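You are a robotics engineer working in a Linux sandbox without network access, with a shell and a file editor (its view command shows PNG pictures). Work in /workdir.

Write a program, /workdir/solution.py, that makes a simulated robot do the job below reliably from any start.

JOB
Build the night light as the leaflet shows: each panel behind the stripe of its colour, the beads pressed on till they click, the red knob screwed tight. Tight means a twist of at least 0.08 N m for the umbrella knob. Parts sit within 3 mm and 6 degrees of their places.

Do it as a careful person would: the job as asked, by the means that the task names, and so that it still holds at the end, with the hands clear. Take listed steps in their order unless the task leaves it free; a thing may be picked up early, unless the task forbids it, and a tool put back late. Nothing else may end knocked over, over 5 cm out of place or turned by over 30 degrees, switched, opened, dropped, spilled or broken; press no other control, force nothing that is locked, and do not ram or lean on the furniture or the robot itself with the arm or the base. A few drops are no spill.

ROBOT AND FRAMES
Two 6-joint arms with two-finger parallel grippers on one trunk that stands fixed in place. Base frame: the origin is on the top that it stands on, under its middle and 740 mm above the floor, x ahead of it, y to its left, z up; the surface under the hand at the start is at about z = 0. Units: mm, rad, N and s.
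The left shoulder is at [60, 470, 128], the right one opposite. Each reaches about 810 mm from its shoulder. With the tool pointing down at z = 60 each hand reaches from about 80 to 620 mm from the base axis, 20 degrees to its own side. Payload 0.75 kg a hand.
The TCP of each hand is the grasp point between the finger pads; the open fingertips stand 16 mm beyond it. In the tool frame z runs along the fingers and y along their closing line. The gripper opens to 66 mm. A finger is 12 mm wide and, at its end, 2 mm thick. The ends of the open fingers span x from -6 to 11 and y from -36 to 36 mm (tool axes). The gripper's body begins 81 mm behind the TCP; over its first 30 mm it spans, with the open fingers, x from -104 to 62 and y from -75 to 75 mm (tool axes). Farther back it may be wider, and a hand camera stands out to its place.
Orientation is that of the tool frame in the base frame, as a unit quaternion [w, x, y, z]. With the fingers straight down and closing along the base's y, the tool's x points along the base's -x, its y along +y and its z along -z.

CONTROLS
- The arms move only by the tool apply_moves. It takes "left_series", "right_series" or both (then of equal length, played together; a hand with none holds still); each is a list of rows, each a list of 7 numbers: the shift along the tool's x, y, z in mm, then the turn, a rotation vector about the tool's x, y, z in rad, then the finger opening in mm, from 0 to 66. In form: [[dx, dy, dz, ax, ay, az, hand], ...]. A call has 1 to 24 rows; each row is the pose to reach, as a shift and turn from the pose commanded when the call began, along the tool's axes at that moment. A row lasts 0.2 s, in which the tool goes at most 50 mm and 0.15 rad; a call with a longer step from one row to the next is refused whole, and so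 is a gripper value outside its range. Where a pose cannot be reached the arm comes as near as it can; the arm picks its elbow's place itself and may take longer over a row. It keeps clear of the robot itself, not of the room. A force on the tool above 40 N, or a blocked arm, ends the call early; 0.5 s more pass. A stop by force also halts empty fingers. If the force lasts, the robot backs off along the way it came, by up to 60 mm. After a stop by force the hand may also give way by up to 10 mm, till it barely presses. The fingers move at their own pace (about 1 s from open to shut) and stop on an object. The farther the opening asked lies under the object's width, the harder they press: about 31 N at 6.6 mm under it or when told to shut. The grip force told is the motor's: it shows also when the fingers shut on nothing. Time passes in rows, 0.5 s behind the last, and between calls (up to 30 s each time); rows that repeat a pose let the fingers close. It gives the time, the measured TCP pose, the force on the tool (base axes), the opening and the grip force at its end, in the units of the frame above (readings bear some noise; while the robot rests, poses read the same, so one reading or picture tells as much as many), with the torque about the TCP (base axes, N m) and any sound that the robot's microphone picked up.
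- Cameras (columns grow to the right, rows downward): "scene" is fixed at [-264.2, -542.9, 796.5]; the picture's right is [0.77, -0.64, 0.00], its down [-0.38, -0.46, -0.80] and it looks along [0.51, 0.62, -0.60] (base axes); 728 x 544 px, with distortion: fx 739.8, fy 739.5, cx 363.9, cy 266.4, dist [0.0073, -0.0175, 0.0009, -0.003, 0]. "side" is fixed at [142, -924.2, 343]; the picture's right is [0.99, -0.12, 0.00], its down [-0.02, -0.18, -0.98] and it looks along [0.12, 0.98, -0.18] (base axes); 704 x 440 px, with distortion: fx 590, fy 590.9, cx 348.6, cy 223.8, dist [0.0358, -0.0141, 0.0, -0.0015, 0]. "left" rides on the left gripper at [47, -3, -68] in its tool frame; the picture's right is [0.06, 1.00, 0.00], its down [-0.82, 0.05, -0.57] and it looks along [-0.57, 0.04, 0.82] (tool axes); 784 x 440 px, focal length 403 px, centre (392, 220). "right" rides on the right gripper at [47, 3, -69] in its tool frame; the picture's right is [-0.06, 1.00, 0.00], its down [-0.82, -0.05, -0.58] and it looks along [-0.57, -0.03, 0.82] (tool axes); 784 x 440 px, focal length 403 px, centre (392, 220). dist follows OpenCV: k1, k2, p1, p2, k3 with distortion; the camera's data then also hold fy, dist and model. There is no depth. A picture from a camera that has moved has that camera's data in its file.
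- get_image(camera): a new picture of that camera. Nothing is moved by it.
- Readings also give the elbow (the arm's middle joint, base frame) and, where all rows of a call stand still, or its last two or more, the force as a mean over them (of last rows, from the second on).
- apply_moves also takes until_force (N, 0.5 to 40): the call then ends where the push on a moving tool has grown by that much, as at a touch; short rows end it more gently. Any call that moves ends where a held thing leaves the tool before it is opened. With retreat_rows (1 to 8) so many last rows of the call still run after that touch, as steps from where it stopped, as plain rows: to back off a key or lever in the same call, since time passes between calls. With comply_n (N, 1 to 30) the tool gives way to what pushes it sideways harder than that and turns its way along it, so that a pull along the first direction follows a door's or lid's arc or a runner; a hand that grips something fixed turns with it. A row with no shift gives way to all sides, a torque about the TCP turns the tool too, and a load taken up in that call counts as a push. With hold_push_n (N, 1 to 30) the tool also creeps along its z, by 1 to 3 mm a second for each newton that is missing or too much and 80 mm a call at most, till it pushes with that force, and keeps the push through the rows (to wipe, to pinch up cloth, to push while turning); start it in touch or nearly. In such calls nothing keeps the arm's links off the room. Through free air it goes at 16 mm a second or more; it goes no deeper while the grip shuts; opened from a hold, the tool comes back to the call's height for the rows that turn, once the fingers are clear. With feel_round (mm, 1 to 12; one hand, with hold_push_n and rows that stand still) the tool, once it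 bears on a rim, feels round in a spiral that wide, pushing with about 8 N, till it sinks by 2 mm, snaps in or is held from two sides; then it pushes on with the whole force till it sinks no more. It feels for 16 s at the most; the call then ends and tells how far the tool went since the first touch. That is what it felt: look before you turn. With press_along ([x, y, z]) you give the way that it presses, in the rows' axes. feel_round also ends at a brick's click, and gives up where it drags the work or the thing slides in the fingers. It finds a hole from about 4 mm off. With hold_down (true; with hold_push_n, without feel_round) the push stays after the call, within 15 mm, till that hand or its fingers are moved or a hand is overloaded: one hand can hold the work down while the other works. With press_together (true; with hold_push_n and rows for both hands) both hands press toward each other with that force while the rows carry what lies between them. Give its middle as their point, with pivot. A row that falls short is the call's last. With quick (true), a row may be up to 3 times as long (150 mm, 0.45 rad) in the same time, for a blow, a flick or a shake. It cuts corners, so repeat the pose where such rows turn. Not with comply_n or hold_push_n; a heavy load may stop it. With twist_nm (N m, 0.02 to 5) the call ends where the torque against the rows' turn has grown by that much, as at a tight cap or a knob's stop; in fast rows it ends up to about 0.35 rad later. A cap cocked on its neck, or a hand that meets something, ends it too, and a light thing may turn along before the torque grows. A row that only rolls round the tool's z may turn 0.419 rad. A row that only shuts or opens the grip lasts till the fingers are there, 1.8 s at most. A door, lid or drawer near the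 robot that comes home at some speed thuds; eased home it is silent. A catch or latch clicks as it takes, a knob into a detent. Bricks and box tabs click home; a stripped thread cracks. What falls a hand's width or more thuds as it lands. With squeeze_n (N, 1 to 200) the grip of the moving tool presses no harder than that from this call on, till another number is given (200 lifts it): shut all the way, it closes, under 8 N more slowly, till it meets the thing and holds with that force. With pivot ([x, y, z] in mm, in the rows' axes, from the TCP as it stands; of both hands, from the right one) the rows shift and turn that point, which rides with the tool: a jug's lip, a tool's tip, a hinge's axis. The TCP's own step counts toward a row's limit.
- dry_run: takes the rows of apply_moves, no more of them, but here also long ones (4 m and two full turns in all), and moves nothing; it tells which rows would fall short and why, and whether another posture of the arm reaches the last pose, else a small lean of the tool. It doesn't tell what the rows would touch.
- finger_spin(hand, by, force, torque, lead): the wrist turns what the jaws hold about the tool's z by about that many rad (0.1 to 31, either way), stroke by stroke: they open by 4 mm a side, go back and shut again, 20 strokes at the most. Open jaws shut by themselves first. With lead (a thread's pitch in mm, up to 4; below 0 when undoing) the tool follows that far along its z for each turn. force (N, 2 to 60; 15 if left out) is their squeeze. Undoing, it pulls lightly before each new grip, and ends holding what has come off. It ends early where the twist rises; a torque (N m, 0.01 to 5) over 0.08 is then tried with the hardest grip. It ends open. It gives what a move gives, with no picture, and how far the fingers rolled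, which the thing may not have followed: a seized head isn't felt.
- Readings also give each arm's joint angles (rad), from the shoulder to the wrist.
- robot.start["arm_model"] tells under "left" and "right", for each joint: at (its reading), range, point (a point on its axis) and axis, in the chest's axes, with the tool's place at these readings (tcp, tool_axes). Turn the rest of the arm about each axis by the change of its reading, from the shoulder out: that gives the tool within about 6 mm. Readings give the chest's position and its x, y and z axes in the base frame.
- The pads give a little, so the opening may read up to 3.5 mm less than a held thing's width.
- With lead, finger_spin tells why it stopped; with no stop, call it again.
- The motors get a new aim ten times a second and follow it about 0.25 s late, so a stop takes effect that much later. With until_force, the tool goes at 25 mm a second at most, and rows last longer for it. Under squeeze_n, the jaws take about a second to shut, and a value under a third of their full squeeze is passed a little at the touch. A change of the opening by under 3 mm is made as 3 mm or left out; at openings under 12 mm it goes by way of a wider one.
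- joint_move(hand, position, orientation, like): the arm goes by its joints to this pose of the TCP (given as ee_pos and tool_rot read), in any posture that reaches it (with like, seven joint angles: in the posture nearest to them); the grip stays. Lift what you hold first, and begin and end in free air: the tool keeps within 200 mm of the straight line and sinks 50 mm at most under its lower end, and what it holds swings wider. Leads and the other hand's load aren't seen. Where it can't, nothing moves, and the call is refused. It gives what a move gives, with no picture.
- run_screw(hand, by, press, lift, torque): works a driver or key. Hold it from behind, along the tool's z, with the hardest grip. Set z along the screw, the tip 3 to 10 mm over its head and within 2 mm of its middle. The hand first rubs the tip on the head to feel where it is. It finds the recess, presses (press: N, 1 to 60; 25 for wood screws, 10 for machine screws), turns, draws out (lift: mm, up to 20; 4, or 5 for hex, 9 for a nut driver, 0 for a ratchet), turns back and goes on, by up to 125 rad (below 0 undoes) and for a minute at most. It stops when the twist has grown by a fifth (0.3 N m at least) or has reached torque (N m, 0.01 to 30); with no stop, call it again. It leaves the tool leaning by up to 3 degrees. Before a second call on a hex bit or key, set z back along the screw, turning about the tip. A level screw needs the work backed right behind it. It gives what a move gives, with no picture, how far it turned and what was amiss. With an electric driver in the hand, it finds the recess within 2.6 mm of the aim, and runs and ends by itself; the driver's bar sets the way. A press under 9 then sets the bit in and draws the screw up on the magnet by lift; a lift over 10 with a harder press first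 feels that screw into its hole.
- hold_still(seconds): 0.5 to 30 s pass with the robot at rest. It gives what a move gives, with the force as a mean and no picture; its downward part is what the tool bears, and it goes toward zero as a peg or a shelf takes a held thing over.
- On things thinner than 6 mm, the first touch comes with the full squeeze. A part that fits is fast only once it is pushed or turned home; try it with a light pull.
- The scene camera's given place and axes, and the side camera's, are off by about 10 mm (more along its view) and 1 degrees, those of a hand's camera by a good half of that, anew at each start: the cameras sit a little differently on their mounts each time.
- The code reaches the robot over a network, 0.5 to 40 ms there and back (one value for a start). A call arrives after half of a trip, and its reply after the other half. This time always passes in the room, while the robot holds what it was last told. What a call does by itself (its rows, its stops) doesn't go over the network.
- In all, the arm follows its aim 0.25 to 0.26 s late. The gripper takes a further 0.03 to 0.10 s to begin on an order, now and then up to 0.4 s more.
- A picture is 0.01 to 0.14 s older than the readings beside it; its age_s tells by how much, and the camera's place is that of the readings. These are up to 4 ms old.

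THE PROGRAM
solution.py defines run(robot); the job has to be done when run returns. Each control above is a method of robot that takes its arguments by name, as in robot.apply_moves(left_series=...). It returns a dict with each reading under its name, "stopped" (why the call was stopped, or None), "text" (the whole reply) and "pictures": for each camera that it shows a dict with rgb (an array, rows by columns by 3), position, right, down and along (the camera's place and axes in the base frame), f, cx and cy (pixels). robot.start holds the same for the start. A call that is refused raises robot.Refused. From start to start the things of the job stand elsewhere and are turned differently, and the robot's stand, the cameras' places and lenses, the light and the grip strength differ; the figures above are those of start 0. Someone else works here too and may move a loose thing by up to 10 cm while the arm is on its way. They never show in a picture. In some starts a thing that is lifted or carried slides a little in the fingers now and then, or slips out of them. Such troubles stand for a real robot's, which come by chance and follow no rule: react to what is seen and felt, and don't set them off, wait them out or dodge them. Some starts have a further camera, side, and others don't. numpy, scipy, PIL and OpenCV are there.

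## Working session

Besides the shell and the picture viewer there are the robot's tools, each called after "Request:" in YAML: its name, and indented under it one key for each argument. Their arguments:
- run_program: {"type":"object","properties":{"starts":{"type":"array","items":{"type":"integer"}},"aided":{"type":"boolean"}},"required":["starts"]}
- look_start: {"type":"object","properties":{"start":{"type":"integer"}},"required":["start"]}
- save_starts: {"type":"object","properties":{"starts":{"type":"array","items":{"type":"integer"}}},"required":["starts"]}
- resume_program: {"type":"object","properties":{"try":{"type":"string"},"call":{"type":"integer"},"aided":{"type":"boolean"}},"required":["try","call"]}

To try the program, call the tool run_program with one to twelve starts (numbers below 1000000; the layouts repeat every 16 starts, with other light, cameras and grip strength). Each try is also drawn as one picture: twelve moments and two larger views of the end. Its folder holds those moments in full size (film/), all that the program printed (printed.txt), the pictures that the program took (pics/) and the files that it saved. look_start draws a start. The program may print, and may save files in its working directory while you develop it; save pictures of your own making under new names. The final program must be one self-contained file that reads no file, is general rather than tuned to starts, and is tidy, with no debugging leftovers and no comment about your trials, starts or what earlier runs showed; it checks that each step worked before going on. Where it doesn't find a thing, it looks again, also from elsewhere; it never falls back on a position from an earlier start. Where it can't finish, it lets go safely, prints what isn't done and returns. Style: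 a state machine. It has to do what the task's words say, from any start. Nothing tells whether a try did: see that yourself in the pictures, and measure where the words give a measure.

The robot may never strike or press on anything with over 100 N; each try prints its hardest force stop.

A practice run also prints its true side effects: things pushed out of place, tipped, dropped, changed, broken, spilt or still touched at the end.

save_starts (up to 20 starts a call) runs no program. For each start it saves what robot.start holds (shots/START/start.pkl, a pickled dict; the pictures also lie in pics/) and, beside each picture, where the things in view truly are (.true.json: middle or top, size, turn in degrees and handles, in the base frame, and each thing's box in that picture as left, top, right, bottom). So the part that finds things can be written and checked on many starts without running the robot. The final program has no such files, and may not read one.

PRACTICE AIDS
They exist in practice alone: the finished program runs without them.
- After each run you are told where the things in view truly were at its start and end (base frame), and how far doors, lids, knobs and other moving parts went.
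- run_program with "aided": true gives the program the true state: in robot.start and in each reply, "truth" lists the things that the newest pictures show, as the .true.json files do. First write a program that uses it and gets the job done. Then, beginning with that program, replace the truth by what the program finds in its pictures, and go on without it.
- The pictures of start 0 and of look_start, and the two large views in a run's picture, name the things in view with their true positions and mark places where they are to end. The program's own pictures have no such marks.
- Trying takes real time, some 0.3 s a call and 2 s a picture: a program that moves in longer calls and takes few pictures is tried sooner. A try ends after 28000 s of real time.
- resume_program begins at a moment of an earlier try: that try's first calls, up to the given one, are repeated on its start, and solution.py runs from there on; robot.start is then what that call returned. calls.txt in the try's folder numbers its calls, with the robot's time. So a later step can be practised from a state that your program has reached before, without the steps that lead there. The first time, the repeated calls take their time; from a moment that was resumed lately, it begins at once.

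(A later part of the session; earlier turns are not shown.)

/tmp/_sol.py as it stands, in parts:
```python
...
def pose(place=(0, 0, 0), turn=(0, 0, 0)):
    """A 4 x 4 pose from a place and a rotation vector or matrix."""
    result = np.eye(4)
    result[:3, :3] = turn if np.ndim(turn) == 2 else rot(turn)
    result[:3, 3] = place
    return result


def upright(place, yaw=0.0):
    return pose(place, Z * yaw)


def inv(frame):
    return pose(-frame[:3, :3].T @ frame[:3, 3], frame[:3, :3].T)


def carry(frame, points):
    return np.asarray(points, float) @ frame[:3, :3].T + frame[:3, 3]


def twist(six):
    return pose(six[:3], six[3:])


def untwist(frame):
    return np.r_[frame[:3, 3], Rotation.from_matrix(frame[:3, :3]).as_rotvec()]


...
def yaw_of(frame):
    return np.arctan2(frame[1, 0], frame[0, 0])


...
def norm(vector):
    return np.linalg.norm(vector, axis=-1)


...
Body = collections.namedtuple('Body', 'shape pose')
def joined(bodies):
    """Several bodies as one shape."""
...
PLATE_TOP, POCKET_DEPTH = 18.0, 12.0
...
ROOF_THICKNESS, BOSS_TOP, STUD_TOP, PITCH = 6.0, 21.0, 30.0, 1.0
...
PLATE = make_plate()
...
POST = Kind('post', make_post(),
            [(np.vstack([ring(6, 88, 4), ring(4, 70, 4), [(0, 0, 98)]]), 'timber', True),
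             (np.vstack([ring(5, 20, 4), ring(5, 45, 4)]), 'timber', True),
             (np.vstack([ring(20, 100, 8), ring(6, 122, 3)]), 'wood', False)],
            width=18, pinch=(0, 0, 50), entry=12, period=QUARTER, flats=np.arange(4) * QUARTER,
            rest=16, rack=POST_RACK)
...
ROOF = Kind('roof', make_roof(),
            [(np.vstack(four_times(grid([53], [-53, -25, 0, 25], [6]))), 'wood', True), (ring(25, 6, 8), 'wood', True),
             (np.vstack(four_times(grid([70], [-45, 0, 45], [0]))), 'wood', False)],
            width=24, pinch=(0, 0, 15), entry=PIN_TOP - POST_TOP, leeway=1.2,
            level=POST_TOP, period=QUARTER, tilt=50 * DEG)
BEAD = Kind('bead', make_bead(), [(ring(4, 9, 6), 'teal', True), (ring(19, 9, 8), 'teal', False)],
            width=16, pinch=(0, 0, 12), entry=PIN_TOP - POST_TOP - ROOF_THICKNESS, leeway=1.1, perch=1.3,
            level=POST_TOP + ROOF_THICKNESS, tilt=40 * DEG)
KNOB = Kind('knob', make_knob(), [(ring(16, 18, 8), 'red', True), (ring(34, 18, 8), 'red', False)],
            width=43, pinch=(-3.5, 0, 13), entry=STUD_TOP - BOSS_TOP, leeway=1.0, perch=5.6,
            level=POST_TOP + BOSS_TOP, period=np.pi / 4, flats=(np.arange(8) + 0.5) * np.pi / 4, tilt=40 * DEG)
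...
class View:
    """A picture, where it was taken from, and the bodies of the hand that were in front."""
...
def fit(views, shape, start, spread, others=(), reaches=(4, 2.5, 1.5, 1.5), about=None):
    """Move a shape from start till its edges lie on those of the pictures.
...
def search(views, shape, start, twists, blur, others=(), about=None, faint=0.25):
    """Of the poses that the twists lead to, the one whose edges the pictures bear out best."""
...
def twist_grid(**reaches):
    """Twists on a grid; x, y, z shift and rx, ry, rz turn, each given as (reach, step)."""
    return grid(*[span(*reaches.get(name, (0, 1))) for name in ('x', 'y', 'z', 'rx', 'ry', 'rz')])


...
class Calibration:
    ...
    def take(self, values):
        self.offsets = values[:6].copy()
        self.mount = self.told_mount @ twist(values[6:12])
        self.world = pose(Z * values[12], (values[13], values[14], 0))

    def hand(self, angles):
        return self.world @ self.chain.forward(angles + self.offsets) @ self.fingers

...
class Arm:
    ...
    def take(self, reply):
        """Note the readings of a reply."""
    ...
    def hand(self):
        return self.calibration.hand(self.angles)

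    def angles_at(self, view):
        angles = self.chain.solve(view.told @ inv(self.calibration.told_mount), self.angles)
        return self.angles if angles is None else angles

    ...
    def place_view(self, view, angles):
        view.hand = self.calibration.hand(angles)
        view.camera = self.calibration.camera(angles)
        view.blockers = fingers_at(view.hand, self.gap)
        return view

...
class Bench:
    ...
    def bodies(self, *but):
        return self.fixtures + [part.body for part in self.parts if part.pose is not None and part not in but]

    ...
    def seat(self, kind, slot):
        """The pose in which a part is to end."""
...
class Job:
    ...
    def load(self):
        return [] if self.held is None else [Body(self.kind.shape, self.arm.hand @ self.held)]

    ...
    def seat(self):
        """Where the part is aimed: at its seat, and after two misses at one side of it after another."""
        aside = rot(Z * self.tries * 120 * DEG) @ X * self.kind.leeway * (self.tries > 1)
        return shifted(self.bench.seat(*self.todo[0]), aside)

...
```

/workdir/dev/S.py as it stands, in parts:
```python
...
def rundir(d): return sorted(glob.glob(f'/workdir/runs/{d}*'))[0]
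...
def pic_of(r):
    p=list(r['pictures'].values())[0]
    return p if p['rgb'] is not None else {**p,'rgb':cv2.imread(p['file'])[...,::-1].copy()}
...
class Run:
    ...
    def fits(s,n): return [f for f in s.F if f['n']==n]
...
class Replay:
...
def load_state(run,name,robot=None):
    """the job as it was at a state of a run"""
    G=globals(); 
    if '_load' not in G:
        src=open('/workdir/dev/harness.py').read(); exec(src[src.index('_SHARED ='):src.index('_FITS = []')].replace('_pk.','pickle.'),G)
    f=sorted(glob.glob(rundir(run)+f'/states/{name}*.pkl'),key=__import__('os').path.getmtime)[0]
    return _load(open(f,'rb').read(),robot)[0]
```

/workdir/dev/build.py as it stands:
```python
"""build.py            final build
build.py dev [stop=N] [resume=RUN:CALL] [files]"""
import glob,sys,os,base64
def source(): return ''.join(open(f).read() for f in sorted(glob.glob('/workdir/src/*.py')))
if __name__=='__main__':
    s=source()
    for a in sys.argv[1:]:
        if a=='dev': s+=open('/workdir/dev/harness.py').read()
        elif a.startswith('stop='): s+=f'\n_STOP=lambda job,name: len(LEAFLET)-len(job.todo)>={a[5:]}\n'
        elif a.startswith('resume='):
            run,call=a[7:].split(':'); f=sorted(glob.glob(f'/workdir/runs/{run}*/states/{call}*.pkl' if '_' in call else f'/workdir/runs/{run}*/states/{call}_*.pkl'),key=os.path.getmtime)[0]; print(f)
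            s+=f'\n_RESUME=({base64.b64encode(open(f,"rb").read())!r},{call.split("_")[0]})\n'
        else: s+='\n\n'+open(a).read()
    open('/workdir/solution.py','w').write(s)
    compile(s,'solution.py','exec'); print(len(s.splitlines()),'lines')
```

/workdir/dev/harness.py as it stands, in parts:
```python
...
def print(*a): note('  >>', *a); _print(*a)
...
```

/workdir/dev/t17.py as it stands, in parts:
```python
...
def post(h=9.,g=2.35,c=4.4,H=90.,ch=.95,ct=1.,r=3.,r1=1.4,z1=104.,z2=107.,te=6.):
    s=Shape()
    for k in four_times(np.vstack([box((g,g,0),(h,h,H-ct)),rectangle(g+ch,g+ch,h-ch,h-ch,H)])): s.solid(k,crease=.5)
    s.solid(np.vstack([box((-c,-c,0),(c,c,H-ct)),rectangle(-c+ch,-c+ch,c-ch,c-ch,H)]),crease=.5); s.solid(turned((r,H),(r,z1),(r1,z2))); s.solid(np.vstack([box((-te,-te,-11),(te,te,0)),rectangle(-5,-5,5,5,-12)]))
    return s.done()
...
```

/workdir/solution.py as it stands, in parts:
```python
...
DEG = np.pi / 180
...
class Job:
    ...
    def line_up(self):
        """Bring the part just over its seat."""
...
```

View /workdir/v/a.png

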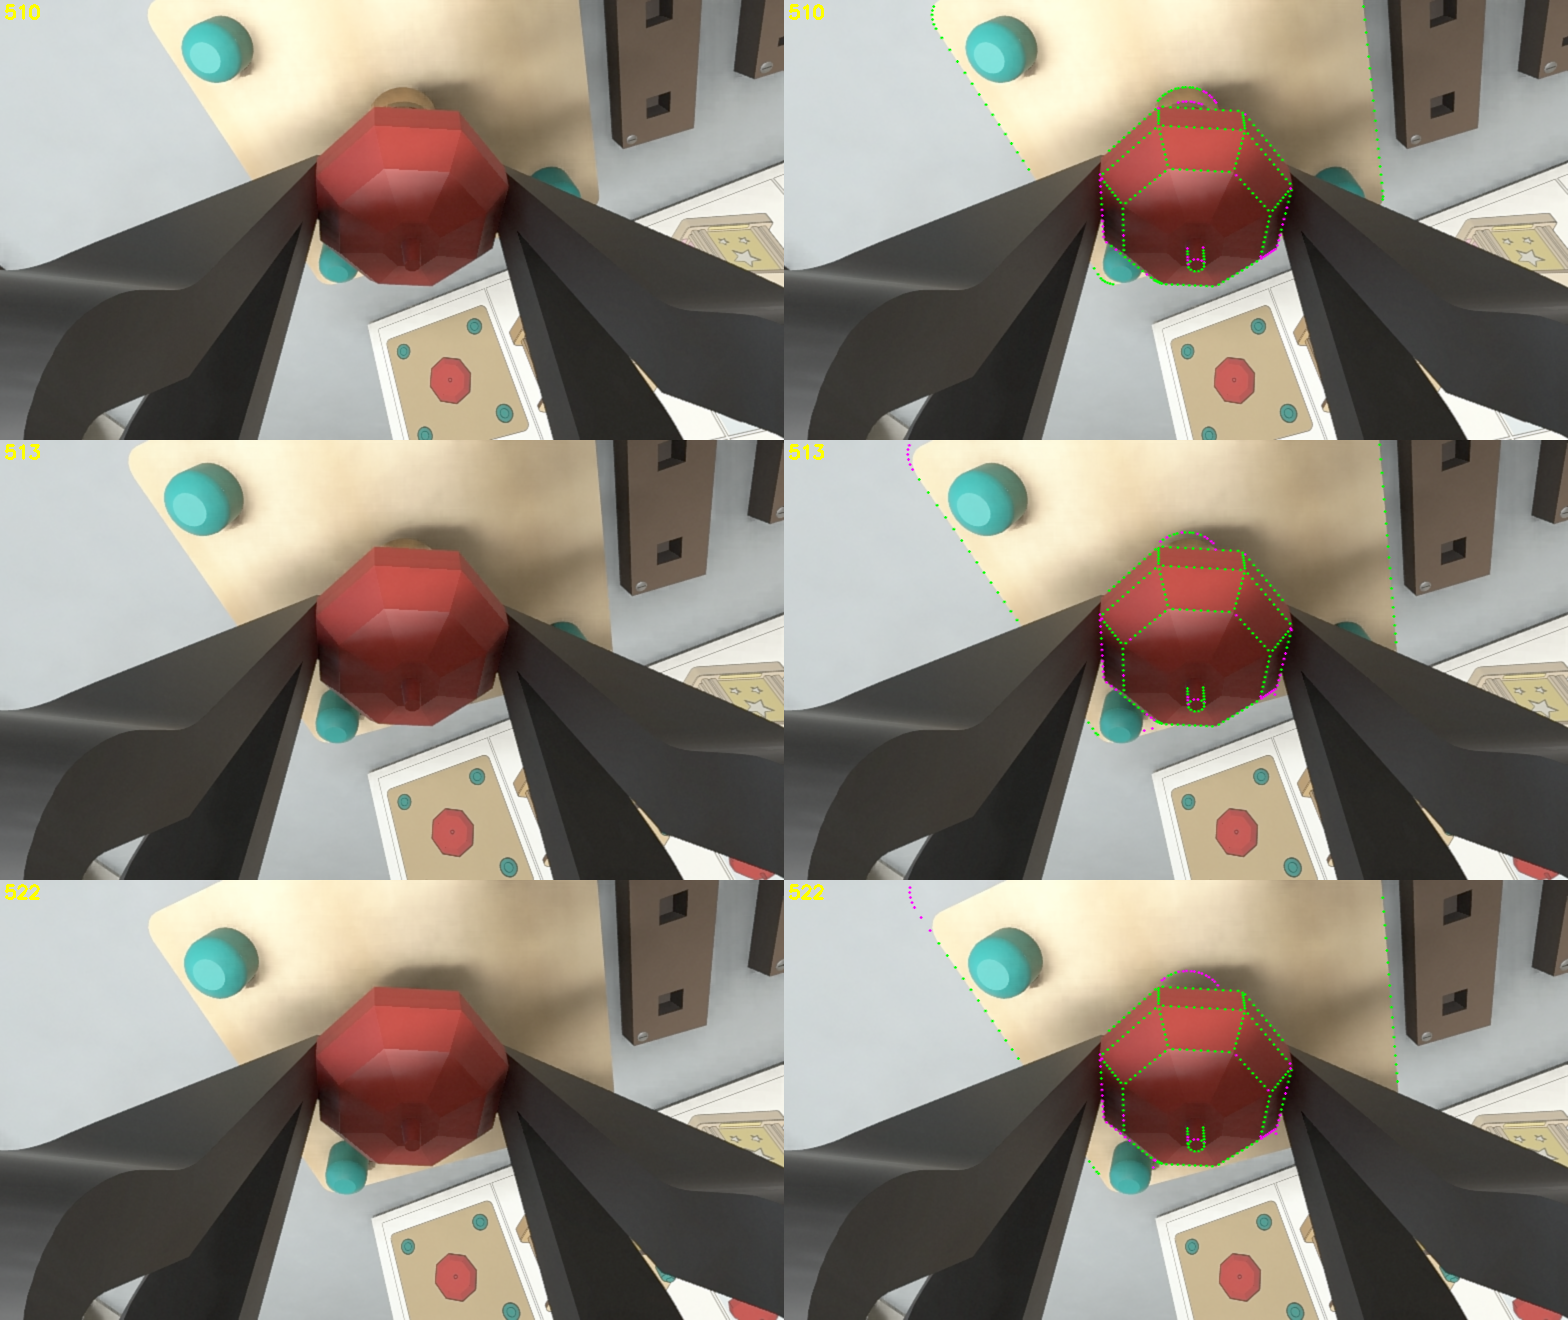

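```bash
cd /workdir/dev; cat > seqs.py <<'E'
from S import *
import re,os
def sequences(name,kinds):
    """(job at bring, [(n, state, view, held)]) for each carry"""
    d=rundir(name); T=[l.split() for l in open(d+'/trace.txt') if l.startswith('== ')]; r=None
    for i,t in enumerate(T):
        if t[4]=='bring' and any(k in t[5:] for k in kinds) and T[i+1][4]=='line_up':
            r=r or Run(name); job=load_state(name,f'{t[1]}_bring'); k=i+1
            while T[k][4] in ('line_up','insert'): k+=1
            out=[]
            for n in range(int(t[1])+1,int(T[k][1])+1+(T[k][4]=='inspect')):
                call,kw,rep=r.R[n-r.n0]
                if isinstance(rep,tuple): continue
                if call!='get_image': job.arm.take(rep); continue
                v=View(pic_of(rep)); job.arm.angles=job.arm.angles_at(v); job.arm.place_view(v,job.arm.angles); v.n=n
                H=[f for f in r.fits(n) if f['name']==job.kind.name and np.allclose(f['hand'],np.eye(4),atol=1e-6)]
                st=[x for x in T if int(x[1])<n][-1][4]
                out.append((n,st,v,H[0]['start'] if H else None))
            yield job,out,T[k][4]
def runs(*pre): return [os.path.basename(d) for p in pre for d in sorted(glob.glob(f'/workdir/runs/{p}*'))]
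E
cat > t50.py <<'E'
from seqs import *
def review(self, view, kind, slot, load, mode):
    anchors = self.anchors(kind, slot); beads=[]
    if kind in (BEAD, KNOB):
        frame, level, shape = anchors[0].pose, PLATE_TOP + ROOF.level, ROOF.shape
        if 'b' in mode:
            beads=[p for p in self.parts if p.kind is BEAD and p.slot is not None]
            at=[carry(inv(frame),p.pose[:3,3]) for p in beads]
            if 'n' in mode: at=[np.sign(a)*42 for a in at]
            shape=joined([Body(ROOF.shape,np.eye(4))]+[Body(BEAD.shape,pose((*a[:2],ROOF_THICKNESS))) for a in at])
    else:
        frame, level = self.plate, PLATE_TOP
        shape = joined([Body(PLATE, np.eye(4))] + [Body(POST.shape, inv(frame) @ post.pose) for post in anchors])
    others = [*self.bodies(*anchors,*beads), *load]
    start0 = upright((*frame[:2, 3], level), yaw_of(frame))
    start = search([view], shape, start0, twist_grid(x=(2.4, 0.6), y=(2.4, 0.6)), 1.5, others)
    sp=[1.5, 1.5, 0.8, 0.004, 0.004, 0.006]
    found = fit([view], shape, start, sp, others, (5, 3, 2, 1.5))
    if 'd' in mode:
        d=fit([view], shape, start0, sp, others, (5, 3, 2, 1.5))
        if found.share<d.share+0.05: found=d
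    if found.share < 0.55 or found.count < 30: return found
    change = twist(untwist(found.pose @ inv(frame)))
    self.plate = change @ self.plate
    for part in self.parts:
        if part.slot is not None: part.pose = change @ part.pose
    return found
half=int(sys.argv[1]); kinds=sys.argv[2].split(','); modes=sys.argv[3].split(','); res=[]
for name in runs(*sys.argv[4:])[half::2]:
    for job,seq,end in sequences(name,kinds):
        row={}
        for mode in modes:
            b=copy.copy(job.bench); b.parts=[copy.copy(p) for p in b.parts]; tr=[]; s0=b.seat(*job.todo[0])[:3,3]
            for n,st,v,held in seq:
                if held is None: continue
                f=review(b,v,*job.todo[0],[Body(job.kind.shape,v.hand@held)],mode); tr.append(np.r_[b.seat(*job.todo[0])[:3,3]-s0,f.share,f.count])
            row[mode]=np.array(tr)
        res.append((name,seq[0][0],job.kind.name,row))
pickle.dump(res,open(f'/tmp/t50_{half}.pkl','wb'))
E
cat > t50r.py <<'E'
import pickle,sys,numpy as np
np.set_printoptions(precision=2,suppress=True,linewidth=200)
R=sorted(sum([pickle.load(open(f'/tmp/t50_{h}.pkl','rb')) for h in (0,1)],[]),key=lambda r:r[:2]); lim=float(sys.argv[1])
modes=list(R[0][3]); S={m:[] for m in modes}
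for name,n,kind,row in R:
    sp={m:np.linalg.norm(t[:,None,:2]-t[None,:,:2],axis=-1).max() for m,t in row.items()}
    for m in modes: S[m].append((sp[m],row[m][:,3].mean(),row[m][:,3].min(),np.linalg.norm(row[m][-1,:2]-row[modes[-1]][-1,:2])))
    if max(sp.values())>lim: print(name,n,kind,len(row[modes[0]]),' | '.join(f'{m}: {sp[m]:.1f} end {row[m][-1,:2].round(1)} s{row[m][:,3].min():.2f}' for m in modes))
for m in modes: a=np.array(S[m]); print(m,len(a),'spread pct',np.percentile(a[:,0],[50,90,100]),'share',a[:,1].mean().round(2),'min',np.percentile(a[:,2],[0,10,50]),'vs last',np.percentile(a[:,3],[50,90,100]))
E
export OMP_NUM_THREADS=1 OPENBLAS_NUM_THREADS=1; time (python3 t50.py 0 knob old,d,b,dbn,db 024 025 028 031 & python3 t50.py 1 knob old,d,b,dbn,db 024 025 028 031; wait); python3 t50r.py 1.2
```

```text
024_start46 509 knob 5 old: 3.7 end [-0.1  3. ] s0.98 | d: 3.7 end [-0.1  3. ] s0.98 | b: 4.2 end [-0.8  3.4] s0.72 | dbn: 4.1 end [-0.6  3.8] s0.71 | db: 4.2 end [-0.8  3.4] s0.72
024_start47 512 knob 10 old: 1.4 end [0.1 0.5] s0.27 | d: 1.4 end [0.1 0.5] s0.27 | b: 1.2 end [-0.5  0.3] s0.35 | dbn: 1.2 end [-0.4  0.1] s0.35 | db: 1.2 end [-0.5  0.3] s0.33
024_start51 499 knob 5 old: 2.3 end [-1.1  1.8] s0.98 | d: 2.3 end [-1.1  1.8] s0.98 | b: 1.8 end [-0.9  2.4] s0.60 | dbn: 1.7 end [-0.7  1.9] s0.78 | db: 1.6 end [-1.1  2.1] s0.59
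024_start52 550 knob 11 old: 4.0 end [-0.3  2.2] s0.81 | d: 4.0 end [-0.3  2.2] s0.81 | b: 3.8 end [-0.3  2.4] s0.73 | dbn: 3.8 end [-0.3  2.1] s0.87 | db: 3.8 end [-0.3  2.4] s0.73
024_start53 524 knob 4 old: 1.5 end [-0.5  1.1] s1.00 | d: 1.5 end [-0.5  1.1] s1.00 | b: 0.6 end [-0.8  0.3] s0.61 | dbn: 0.5 end [-0.4  0.7] s0.81 | db: 0.6 end [-0.8  0.3] s0.61
024_start54 498 knob 5 old: 3.4 end [-0.6  2.3] s1.00 | d: 3.4 end [-0.6  2.3] s1.00 | b: 2.7 end [-1.   1.9] s0.75 | dbn: 2.5 end [-0.6  2.1] s0.79 | db: 2.4 end [-0.8  1.6] s0.73
024_start55 511 knob 5 old: 2.2 end [-0.7  1.7] s0.94 | d: 2.2 end [-0.7  1.7] s0.94 | b: 1.2 end [-1.   1.2] s0.68 | dbn: 0.9 end [0.  1.3] s0.72 | db: 0.9 end [-0.8  1. ] s0.63
024_start56 533 knob 6 old: 2.0 end [-0.6  1.5] s0.80 | d: 2.0 end [-0.6  1.5] s0.80 | b: 2.2 end [-1.   1.3] s0.67 | dbn: 1.6 end [-1.1  1.2] s0.67 | db: 2.2 end [-1.   1.3] s0.67
024_start57 501 knob 5 old: 2.8 end [-1.7  1. ] s0.84 | d: 2.8 end [-1.7  1. ] s0.84 | b: 1.6 end [-0.9  0.3] s0.64 | dbn: 2.3 end [-1.2  0.9] s0.63 | db: 1.5 end [-0.9  0.2] s0.63
024_start58 566 knob 5 old: 2.4 end [-0.1  1.4] s0.87 | d: 2.4 end [-0.1  1.4] s0.87 | b: 2.5 end [-0.3  1.7] s0.67 | dbn: 2.5 end [-0.7  2. ] s0.81 | db: 2.5 end [-0.3  1.7] s0.66
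024_start59 523 knob 4 old: 1.3 end [-0.3  1. ] s0.94 | d: 1.3 end [-0.3  1. ] s0.94 | b: 1.3 end [-0.5  1.1] s0.85 | dbn: 1.3 end [-0.9  0.9] s0.85 | db: 1.3 end [-0.5  1. ] s0.85
025_start61 519 knob 4 old: 1.5 end [-2.2  0.4] s0.96 | d: 1.5 end [-2.2  0.4] s0.96 | b: 0.7 end [-1.9  0.5] s0.75 | dbn: 0.7 end [-2.2  0.2] s0.71 | db: 0.7 end [-1.9  0.5] s0.75
025_start65 522 knob 4 old: 2.7 end [-0.7  2.6] s0.82 | d: 2.7 end [-0.7  2.6] s0.82 | b: 2.4 end [-0.4  2.4] s0.77 | dbn: 2.4 end [-0.6  2.4] s0.82 | db: 2.4 end [-0.4  2.4] s0.77
025_start66 538 knob 5 old: 1.2 end [-3.3  0.4] s0.86 | d: 1.2 end [-3.3  0.4] s0.86 | b: 1.8 end [-0.7  0.5] s0.55 | dbn: 1.2 end [-3.1  0.3] s0.74 | db: 2.0 end [-0.3  0.4] s0.56
025_start67 538 knob 4 old: 2.3 end [-0.9  2.1] s1.00 | d: 2.3 end [-0.9  2.1] s1.00 | b: 1.3 end [-0.5  1.7] s0.71 | dbn: 1.3 end [-0.8  1.5] s0.81 | db: 1.3 end [-0.5  1.7] s0.71
025_start68 520 knob 4 old: 1.2 end [-1.1  0.6] s1.00 | d: 1.2 end [-1.1  0.6] s1.00 | b: 1.4 end [-0.8  1. ] s0.65 | dbn: 0.8 end [-0.8  0.2] s0.79 | db: 1.4 end [-0.8  1. ] s0.65
025_start70 528 knob 4 old: 2.2 end [-1.2  1.4] s0.96 | d: 2.2 end [-1.2  1.4] s0.96 | b: 1.4 end [-0.9  1.3] s0.67 | dbn: 1.3 end [-0.6  1.3] s0.76 | db: 1.4 end [-0.8  1.3] s0.67
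025_start71 515 knob 9 old: 4.3 end [-1.4  2.8] s0.11 | d: 4.3 end [-1.4  2.8] s0.11 | b: 3.7 end [-1.5  2.3] s0.20 | dbn: 3.6 end [-1.4  2.6] s0.18 | db: 3.7 end [-1.5  2.3] s0.23
025_start72 480 knob 5 old: 2.2 end [-1.4  2. ] s0.86 | d: 2.2 end [-1.4  2. ] s0.86 | b: 1.6 end [-0.9  1.5] s0.77 | dbn: 1.7 end [-0.9  1.9] s0.80 | db: 1.6 end [-0.9  1.5] s0.77
028_start74 519 knob 5 old: 2.8 end [-1.2  1.9] s0.98 | d: 2.8 end [-1.2  1.9] s0.98 | b: 2.0 end [-0.9  1.6] s0.70 | dbn: 2.1 end [-0.9  1.9] s0.73 | db: 2.0 end [-0.9  1.6] s0.70
028_start76 550 knob 4 old: 1.3 end [-1.4  0.6] s0.82 | d: 1.3 end [-1.4  0.6] s0.82 | b: 1.1 end [-1.4  0.4] s0.71 | dbn: 0.9 end [-1.   0.3] s0.77 | db: 1.1 end [-1.4  0.4] s0.71
028_start77 487 knob 5 old: 2.3 end [-1.2  1.3] s0.91 | d: 2.3 end [-1.2  1.3] s0.91 | b: 2.1 end [-0.8  1. ] s0.73 | dbn: 2.2 end [-0.7  0.8] s0.78 | db: 2.1 end [-0.8  1. ] s0.73
028_start78 524 knob 4 old: 2.5 end [-0.4  2.3] s0.98 | d: 2.5 end [-0.4  2.3] s0.98 | b: 1.6 end [-0.2  1.2] s0.72 | dbn: 1.8 end [-0.2  1.7] s0.72 | db: 1.6 end [-0.1  1.2] s0.72
028_start79 648 knob 11 old: 4.7 end [-1.9  1.5] s0.87 | d: 4.7 end [-1.9  1.5] s0.87 | b: 3.8 end [-0.8  1.1] s0.57 | dbn: 3.8 end [-1.3  1.3] s0.73 | db: 3.8 end [-0.8  1.1] s0.56
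028_start80 555 knob 7 old: 3.8 end [-0.5  1.6] s0.87 | d: 3.8 end [-0.5  1.6] s0.87 | b: 3.3 end [-0.3  1.3] s0.60 | dbn: 2.5 end [0. 1.] s0.70 | db: 3.3 end [-0.3  1.4] s0.60
028_start82 640 knob 4 old: 1.9 end [-1.6  0.1] s1.00 | d: 1.9 end [-1.6  0.1] s1.00 | b: 1.7 end [-1.2  0.2] s0.72 | dbn: 2.1 end [-1.8  0.1] s0.72 | db: 1.7 end [-1.2  0.3] s0.74
028_start83 500 knob 4 old: 1.9 end [-0.6  1.5] s0.91 | d: 1.9 end [-0.6  1.5] s0.91 | b: 1.2 end [-0.4  1.5] s0.77 | dbn: 1.2 end [-0.5  1. ] s0.71 | db: 1.2 end [-0.4  1.5] s0.77
028_start84 506 knob 5 old: 2.4 end [-0.6  1.1] s1.00 | d: 2.4 end [-0.6  1.1] s1.00 | b: 2.6 end [-0.7  1.2] s0.64 | dbn: 2.1 end [-0.8  1.4] s0.77 | db: 2.6 end [-0.7  1.2] s0.63
031_start85 494 knob 4 old: 3.3 end [-1.6  2.1] s0.83 | d: 3.3 end [-1.6  2.1] s0.83 | b: 2.0 end [-0.8  1.6] s0.64 | dbn: 2.0 end [-1.1  1.5] s0.68 | db: 2.0 end [-0.8  1.6] s0.66
031_start86 490 knob 5 old: 2.7 end [-0.3  1.7] s0.98 | d: 2.7 end [-0.3  1.7] s0.98 | b: 1.5 end [-0.7  0.9] s0.66 | dbn: 1.5 end [-0.1  1.3] s0.71 | db: 1.5 end [-0.7  0.9] s0.63
031_start87 490 knob 5 old: 2.4 end [-1.   0.4] s0.95 | d: 2.4 end [-1.   0.4] s0.95 | b: 1.7 end [-0.9  0.5] s0.81 | dbn: 1.7 end [-0.7  0.4] s0.80 | db: 1.7 end [-0.9  0.5] s0.81
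031_start88 491 knob 5 old: 2.8 end [-1.3  1.5] s0.83 | d: 2.8 end [-1.3  1.5] s0.83 | b: 2.4 end [-0.1  0.8] s0.60 | dbn: 2.6 end [-1.1  1.5] s0.81 | db: 2.3 end [-0.   0.8] s0.59
031_start90 502 knob 5 old: 3.6 end [-0.5  2.3] s0.96 | d: 3.6 end [-0.5  2.3] s0.96 | b: 3.9 end [-0.8  2. ] s0.75 | dbn: 3.9 end [-0.8  2. ] s0.74 | db: 3.9 end [-0.8  2. ] s0.75
031_start91 519 knob 4 old: 1.3 end [-0.3  1.1] s0.91 | d: 1.3 end [-0.3  1.1] s0.91 | b: 0.8 end [-0.2  0.6] s0.82 | dbn: 1.1 end [-0.6  0.7] s0.78 | db: 0.8 end [-0.2  0.6] s0.82
031_start94 521 knob 4 old: 2.5 end [-1.4  1.8] s0.89 | d: 2.5 end [-1.4  1.8] s0.89 | b: 1.9 end [-1.2  0.5] s0.58 | dbn: 2.2 end [-1.5  1.2] s0.83 | db: 1.8 end [-0.9  0.5] s0.64
031_start95 530 knob 8 old: 4.9 end [-2.1  2.8] s0.84 | d: 4.9 end [-2.1  2.8] s0.84 | b: 3.8 end [-1.8  2.3] s0.67 | dbn: 3.8 end [-1.8  2.3] s0.75 | db: 3.8 end [-1.8  2.3] s0.67
031_start96 544 knob 13 old: 3.9 end [0.3 2.4] s0.32 | d: 3.9 end [0.3 2.4] s0.32 | b: 2.9 end [0.5 2.6] s0.21 | dbn: 3.0 end [0.4 1.8] s0.23 | db: 3.7 end [0.4 2.5] s0.22
old 46 spread pct [2.25 3.81 4.93] share 0.95 min [0.11 0.8  0.91] vs last [0.49 1.11 2.94]
d 46 spread pct [2.25 3.81 4.93] share 0.95 min [0.11 0.8  0.91] vs last [0.49 1.11 2.94]
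b 46 spread pct [1.62 3.74 4.2 ] share 0.75 min [0.17 0.56 0.68] vs last [0.   0.22 0.41]
dbn 46 spread pct [1.64 3.68 4.12] share 0.79 min [0.16 0.64 0.74] vs last [0.43 0.82 2.76]
db 46 spread pct [1.58 3.75 4.2 ] share 0.75 min [0.17 0.56 0.68] vs last [0. 0. 0.]
real	0m49.576s
user	1m32.559s
sys	0m0.523s
```

```bash
cd /workdir/dev; python3 - <<'E'
import pickle,numpy as np
np.set_printoptions(precision=2,suppress=True,linewidth=200)
R=sorted(sum([pickle.load(open(f'/tmp/t50_{h}.pkl','rb')) for h in (0,1)],[]),key=lambda r:r[:2])
print([r[0][-2:] for r in R])
for name,n,kind,row in R:
    if name[-2:] in ('92','93','96','95'):
        print(name,n); print(np.hstack([row[m] for m in ('old','d','dbn','db')]))
E
grep -E "^== .*knob" ../runs/031_start92/trace.txt | head -8; ls ../runs/031_start92/ ../runs/031_start93
```

```text
['46', '47', '51', '52', '53', '54', '55', '56', '57', '58', '59', '60', '61', '63', '64', '65', '66', '67', '68', '70', '71', '72', '73', '74', '75', '76', '77', '78', '79', '80', '81', '82', '83', '84', '85', '86', '87', '88', '90', '91', '92', '92', '93', '94', '95', '96']
031_start92 510
[[  0.36  -0.17   0.15   0.83  76.     0.36  -0.17   0.15   0.83  76.     0.2    0.09  -0.16   0.73 208.    -0.34  -0.02   0.17   0.67 212.  ]
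 [  0.3   -0.38   0.12   0.9   60.     0.3   -0.38   0.12   0.9   60.     0.14  -0.08  -0.28   0.76 205.    -0.57   0.13   0.04   0.78 207.  ]
 [  0.14  -0.38   0.22   1.    56.     0.14  -0.38   0.22   1.    56.    -0.13  -0.06  -0.25   0.74 200.    -0.83   0.14   0.16   0.81 205.  ]
 [  0.33  -0.22  -0.15   1.    58.     0.33  -0.22  -0.15   1.    58.     0.02   0.09  -0.61   0.78 197.    -0.73   0.29  -0.22   0.82 198.  ]
 [  0.05  -0.29   0.25   1.    64.     0.05  -0.29   0.25   1.    64.    -0.24   0.03  -0.24   0.75 199.    -1.01   0.24   0.19   0.83 199.  ]
 [  0.48  -0.36   0.32   1.    66.     0.48  -0.36   0.32   1.    66.     0.25  -0.16  -0.09   0.76 215.    -0.54   0.05   0.29   0.82 209.  ]
 [  0.34  -0.55   0.19   1.    66.     0.34  -0.55   0.19   1.    66.     0.25  -0.49  -0.24   0.81 230.    -0.66  -0.12   0.11   0.75 224.  ]]
031_start92 550
[[  0.     0.     0.     0.45  83.     0.     0.     0.     0.45  83.     0.     0.     0.     0.19 249.     0.     0.     0.     0.2  251.  ]
 [  0.     0.     0.     0.41  71.     0.     0.     0.     0.41  71.     0.     0.     0.     0.21 258.     0.     0.     0.     0.19 258.  ]
 [  0.     0.     0.     0.41  68.     0.     0.     0.     0.41  68.     0.     0.     0.     0.16 245.     0.     0.     0.     0.18 244.  ]
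 [  0.     0.     0.     0.43  67.     0.     0.     0.     0.43  67.     0.     0.     0.     0.18 243.     0.     0.     0.     0.17 245.  ]]
031_start93 518
[[  0.26  -0.56  -0.27   0.93  73.     0.26  -0.56  -0.27   0.93  73.    -0.27   0.09   0.14   0.67 217.    -0.67  -0.71  -0.1    0.59 218.  ]
 [ -0.08  -0.72  -0.49   0.94  66.    -0.08  -0.72  -0.49   0.94  66.    -0.67  -0.21  -0.84   0.8  210.    -1.23  -0.55  -0.23   0.67 213.  ]
 [  0.05  -0.71  -0.54   0.91  67.     0.05  -0.71  -0.54   0.91  67.    -0.55  -0.17  -0.93   0.82 211.    -1.19  -0.37  -0.03   0.7  215.  ]
 [ -0.04  -0.66  -0.42   1.    62.    -0.04  -0.66  -0.42   1.    62.    -0.6   -0.16  -0.88   0.82 213.    -1.23  -0.45  -0.12   0.76 215.  ]
 [  0.07  -0.68  -0.62   1.    65.     0.07  -0.68  -0.62   1.    65.    -0.54  -0.18  -0.93   0.82 217.    -1.16  -0.41  -0.05   0.77 216.  ]
 [  0.05  -0.98  -0.25   1.    64.     0.05  -0.98  -0.25   1.    64.    -0.6   -0.56  -0.49   0.8  213.    -1.27  -0.82   0.16   0.75 212.  ]
 [ -0.08  -1.08  -0.67   1.    62.    -0.08  -1.08  -0.67   1.    62.    -0.69  -0.59  -0.94   0.8  211.    -1.34  -0.88  -0.31   0.77 209.  ]
 [  0.21  -0.66  -0.59   1.    69.     0.21  -0.66  -0.59   1.    69.    -0.38  -0.12  -0.87   0.8  209.    -1.07  -0.38  -0.29   0.77 209.  ]
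 [  0.22  -0.7   -0.46   0.97  78.     0.22  -0.7   -0.46   0.97  78.    -0.46  -0.25  -0.78   0.74 241.    -1.13  -0.48  -0.19   0.72 238.  ]
 [  0.56  -0.74  -0.6    0.94  78.     0.56  -0.74  -0.6    0.94  78.    -0.41  -0.27  -0.88   0.8  253.    -0.97  -0.6   -0.33   0.69 255.  ]
 [  0.42  -0.85  -0.46   0.94  79.     0.42  -0.85  -0.46   0.94  79.    -0.46  -0.4   -0.74   0.72 257.    -1.02  -0.81  -0.28   0.66 257.  ]
 [  0.49  -0.72  -0.71   0.9   78.     0.49  -0.72  -0.71   0.9   78.    -0.39  -0.21  -0.96   0.73 255.    -1.1   -0.57  -0.49   0.67 254.  ]
 [  0.15  -0.8   -0.31   0.96  75.     0.15  -0.8   -0.31   0.96  75.    -0.58  -0.33  -0.66   0.73 242.    -1.23  -0.61  -0.07   0.7  237.  ]]
031_start95 530
[[ -0.08   0.07   0.51   0.84  91.    -0.08   0.07   0.51   0.84  91.    -0.08   0.22   0.36   0.83 218.    -0.09   0.29   0.53   0.8  216.  ]
 [  0.08   0.03   0.32   0.99  69.     0.08   0.03   0.32   0.99  69.     0.11   0.2    0.2    0.88 219.     0.07   0.28   0.35   0.85 221.  ]
 [ -0.15   0.29  -0.07   0.99  70.    -0.15   0.29  -0.07   0.99  70.    -0.12   0.44  -0.17   0.9  222.    -0.15   0.52  -0.     0.85 223.  ]
 [  0.87  -0.81   0.2    0.99  69.     0.87  -0.81   0.2    0.99  69.     0.62  -0.3    0.05   0.83 218.     0.59  -0.24   0.21   0.7  219.  ]
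 [  0.83  -1.15   0.14   1.    62.     0.83  -1.15   0.14   1.    62.     0.63  -0.69  -0.03   0.82 220.     0.59  -0.63   0.12   0.72 220.  ]
 [  0.34   0.02   0.36   0.9   73.     0.34   0.02   0.36   0.9   73.     0.06   0.32   0.03   0.75 225.    -0.01   0.38   0.24   0.75 229.  ]
 [ -0.68   0.94   0.64   0.97  70.    -0.68   0.94   0.64   0.97  70.    -0.32   0.19   0.68   0.77 218.    -0.4    0.22   0.77   0.67 218.  ]
 [ -2.08   2.83   1.08   0.97  69.    -2.08   2.83   1.08   0.97  69.    -1.8    2.29   1.14   0.8  221.    -1.83   2.32   1.35   0.74 222.  ]]
031_start96 544
[[  0.32  -0.12  -0.01   0.9   73.     0.32  -0.12  -0.01   0.9   73.    -0.31   0.15  -0.23   0.66 247.    -0.02   0.95   0.08   0.7  251.  ]
 [  0.37   0.04  -0.22   0.97  78.     0.37   0.04  -0.22   0.97  78.    -0.23   0.29  -0.24   0.7  256.    -0.01   1.05   0.06   0.61 258.  ]
 [  1.    -0.43  -0.05   1.    68.     1.    -0.43  -0.05   1.    68.     0.44  -0.24  -0.14   0.7  244.     0.69   0.57   0.14   0.56 248.  ]
 [  0.98  -0.41  -0.06   1.    68.     0.98  -0.41  -0.06   1.    68.     0.37  -0.15  -0.07   0.68 247.     0.63   0.65   0.22   0.59 249.  ]
 [  0.55  -0.13  -0.25   0.94  78.     0.55  -0.13  -0.25   0.94  78.    -0.05   0.21  -0.33   0.67 260.     0.13   0.93  -0.04   0.56 264.  ]
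 [  1.19  -0.93  -0.06   1.    68.     1.19  -0.93  -0.06   1.    68.     0.64  -0.76  -0.19   0.72 241.     0.9    0.05   0.1    0.59 244.  ]
 [  1.59  -1.24  -0.02   1.    68.     1.59  -1.24  -0.02   1.    68.     1.04  -1.11  -0.11   0.73 246.     0.9    0.05   0.1    0.55 249.  ]
 [  0.68  -0.27  -0.26   0.87  79.     0.68  -0.27  -0.26   0.87  79.     0.06   0.08  -0.37   0.7  261.     0.46  -0.02  -0.61   0.65 265.  ]
 [  1.53  -1.15  -0.02   0.96  76.     1.53  -1.15  -0.02   0.96  76.     1.04  -0.92  -0.18   0.74 252.     1.44  -1.02  -0.35   0.69 251.  ]
 [  1.18  -0.42  -0.04   0.97  75.     1.18  -0.42  -0.04   0.97  75.     0.55  -0.03  -0.08   0.71 252.     0.96  -0.25  -0.39   0.66 252.  ]
 [  1.18  -0.42  -0.04   0.32  84.     1.18  -0.42  -0.04   0.32  84.     0.55  -0.03  -0.08   0.23 267.     0.96  -0.25  -0.39   0.22 266.  ]
 [  1.     1.21  -0.08   0.94  69.     1.     1.21  -0.08   0.94  69.     0.96   0.65  -0.32   0.65 249.     0.96   1.37   0.06   0.72 250.  ]
 [  0.3    2.39   0.11   0.93  71.     0.3    2.39   0.11   0.93  71.     0.36   1.79  -0.28   0.77 245.     0.4    2.54   0.15   0.62 249.  ]]
== 496 t=506 real=811 choose knob 0
== 496 t=506 real=811 approach knob 0
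== 499 t=510 real=815 take knob 0
== 507 t=516 real=822 bring knob 0
== 510 t=521 real=827 line_up knob 0
== 522 t=530 real=839 insert knob 0
== 526 t=533 real=845 recover knob 0
== 529 t=535 real=850 bring knob 0
../runs/031_start92/:
calls.txt
film
film.png
fits.pkl
pics
printed.txt
rec.pkl
solution.py
states
trace.txt

../runs/031_start93:
calls.txt
film
film.png
fits.pkl
pics
printed.txt
rec.pkl
solution.py
states
trace.txt
```

```bash
cd /workdir/dev; cat > t51.py <<'E'
from S import *
r=Run('031_start92')
for n in (510,513,516):
    f=r.fits(n)[-1]; print(n,f['name'],'start',f['start'][:3,3],yaw_of(f['start'])/DEG,'pose',f['pose'][:3,3])
rp=Replay('031_start92'); rp.n=510
job=load_state('031_start92','510_line_up',rp)
plain=search
def search(*a,**k):
    o=plain(*a,**k); print('  search',a[2][:3,3],'->',o[:3,3],len(a[3])); return o
import S; S.search=search
try: job.line_up()
except BaseException as e: print(e)
print(job.bench.seat(KNOB,0)[:3,3])
E
OMP_NUM_THREADS=1 python3 t51.py; diff <(head -1949 ../runs/031_start92/solution.py) <(cat ../src/*.py) | head
```

```text
510 roof start [311.85 190.07 108.  ] 91.75931672359187 pose [312.2  189.87 108.12]
513 roof start [309.8 189.8 108. ] 91.65699633420068 pose [310.22 189.61 108.09]
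516 roof start [307.82 189.54 108.  ] 91.66758262518705 pose [307.71 189.58 108.17]
  search [-0.45  0.23 22.23] -> [-0.45  0.23 22.23] 1
  search [-0.45  0.23 22.23] -> [-0.32  0.23 22.67] 273
  search [-0.45  0.23 22.23] -> [-0.32  0.23 22.67] 1353
  search [-0.45  0.23 22.23] -> [-0.32  0.23 22.67] 5751
  search [312.2  189.87 108.  ] -> [309.8 189.8 108. ] 81
  search [-0.45  0.22 22.24] -> [-0.45  0.22 22.24] 1
  search [-0.45  0.22 22.24] -> [-0.32  0.22 22.68] 273
  search [-0.45  0.22 22.24] -> [-0.32  0.22 22.68] 1353
  search [-0.45  0.22 22.24] -> [-0.32  0.22 22.68] 5751
  search [310.22 189.61 108.  ] -> [307.82 189.54 108.  ] 81
  search [-0.46  0.23 22.24] -> [-0.46  0.23 22.24] 1
  search [-0.46  0.23 22.24] -> [-0.33  0.23 22.68] 273
  search [-0.46  0.23 22.24] -> [-0.33  0.23 22.68] 1353
  search [-0.46  0.23 22.24] -> [-0.33  0.23 22.68] 5751
  search [307.71 189.58 108.  ] -> [305.31 189.51 108.  ] 81
  search [-0.46  0.23 22.25] -> [-0.46  0.23 22.25] 1
  search [-0.46  0.23 22.25] -> [-0.33  0.23 22.69] 273
  search [-0.46  0.23 22.25] -> [-0.33  0.23 22.69] 1353
  search [-0.46  0.23 22.25] -> [-0.33  0.23 22.69] 5751
  search [305.56 189.65 108.  ] -> [303.17 189.58 108.  ] 81
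[302.68 189.52 129.22]
```

```bash
cd /workdir/dev; export OMP_NUM_THREADS=1 OPENBLAS_NUM_THREADS=1; python3 - <<'E'
s=open('t50.py').read()
s=s.replace("tr.append(np.r_[b.seat(*job.todo[0])[:3,3]-s0,f.share,f.count])","tr.append(np.r_[b.seat(*job.todo[0])[:3,3]-s0,f.share,f.count,v.hand[:3,:3].T@((v.hand@held)[:3,3]-b.seat(*job.todo[0])[:3,3]),st=='insert',v.hand[2,2]])")
open('t50.py','w').write(s)
E
time (python3 t50.py 0 knob,bead,roof,light,post o,d 025 028 031 & python3 t50.py 1 knob,bead,roof,light,post o,d 025 028 031; wait); python3 - <<'E'
import pickle,numpy as np
np.set_printoptions(precision=2,suppress=True,linewidth=200)
R=sorted(sum([pickle.load(open(f'/tmp/t50_{h}.pkl','rb')) for h in (0,1)],[]),key=lambda r:r[:2])
for kind in ('light','post','roof','bead','knob'):
    K=[r for r in R if r[2]==kind]
    dif=np.array([np.linalg.norm(r[3]['o'][:,:2]-r[3]['d'][:,:2],axis=1).max() for r in K])
    print(kind,len(K),'old-new',np.percentile(dif,[50,90,99,100]),[(r[0][-2:],r[1],round(d,1),r[3]['o'][:,3].min().round(2),r[3]['d'][:,3].min().round(2)) for r,d in zip(K,dif) if d>.7])
    E=np.array([r[3]['d'][-1] for r in K if r[3]['d'][-1,3]>.55 and r[3]['d'][-1,9]<-.995 and abs(r[3]['d'][-1,5])<4]); print('   seated offset in hand frame',len(E),E[:,5:8].mean(0),E[:,5:8].std(0), 'count',np.percentile(E[:,4],[0,10,50]))
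E
```

```text
light 36 old-new [0.02 0.82 0.88 0.89] [('64', 46, np.float64(0.9), np.float64(0.8), np.float64(0.94)), ('65', 46, np.float64(0.7), np.float64(0.82), np.float64(0.92)), ('66', 46, np.float64(0.7), np.float64(0.76), np.float64(0.94)), ('71', 47, np.float64(0.8), np.float64(0.82), np.float64(0.86)), ('73', 46, np.float64(0.7), np.float64(0.87), np.float64(0.94)), ('74', 46, np.float64(0.8), np.float64(0.8), np.float64(0.83)), ('78', 46, np.float64(0.8), np.float64(0.78), np.float64(0.9)), ('79', 46, np.float64(0.8), np.float64(0.8), np.float64(0.83)), ('80', 47, np.float64(0.9), np.float64(0.76), np.float64(0.9)), ('82', 47, np.float64(0.8), np.float64(0.76), np.float64(0.79)), ('89', 47, np.float64(0.8), np.float64(0.76), np.float64(0.79)), ('92', 46, np.float64(0.8), np.float64(0.85), np.float64(0.93)), ('94', 47, np.float64(0.8), np.float64(0.8), np.float64(0.88)), ('95', 46, np.float64(0.7), np.float64(0.81), np.float64(0.88))]
   seated offset in hand frame 36 [0.15 0.11 0.72] [0.46 0.33 0.41] count [220.  230.5 253.5]
post 144 old-new [0.   0.   0.01 0.06] []
   seated offset in hand frame 144 [-0.07  0.07  0.42] [0.18 0.2  0.17] count [100.  124.3 170.5]
roof 40 old-new [0.03 0.99 2.73 3.25] [('62', 324, np.float64(0.8), np.float64(0.0), np.float64(0.0)), ('65', 339, np.float64(1.1), np.float64(0.0), np.float64(0.0)), ('66', 343, np.float64(1.0), np.float64(0.0), np.float64(0.0)), ('68', 348, np.float64(1.9), np.float64(0.0), np.float64(0.0)), ('74', 339, np.float64(3.3), np.float64(0.0), np.float64(0.0)), ('86', 315, np.float64(0.7), np.float64(0.0), np.float64(0.0)), ('95', 337, np.float64(1.3), np.float64(0.0), np.float64(0.0))]
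   seated offset in hand frame 5 [-0.4   0.12 -0.18] [0.27 0.21 0.41] count [121. 121. 123.]
bead 134 old-new [0.   0.04 1.23 3.16] [('66', 480, np.float64(3.2), np.float64(0.49), np.float64(0.84)), ('70', 459, np.float64(0.7), np.float64(0.71), np.float64(0.92)), ('85', 387, np.float64(1.4), np.float64(0.62), np.float64(0.65)), ('93', 476, np.float64(0.8), np.float64(0.87), np.float64(0.87))]
   seated offset in hand frame 83 [-0.12  0.01 -1.14] [0.49 0.37 1.14] count [ 13.   34.2 120. ]
knob 34 old-new [ 0.01  0.06 16.49 18.77] [('92', 510, np.float64(11.8), np.float64(0.43), np.float64(0.83)), ('93', 518, np.float64(18.8), np.float64(0.55), np.float64(0.9))]
   seated offset in hand frame 31 [-1.16  0.08 -5.06] [0.18 0.19 0.12] count [37. 41. 51.]
real	2m32.331s
user	4m40.820s
sys	0m1.708s
```

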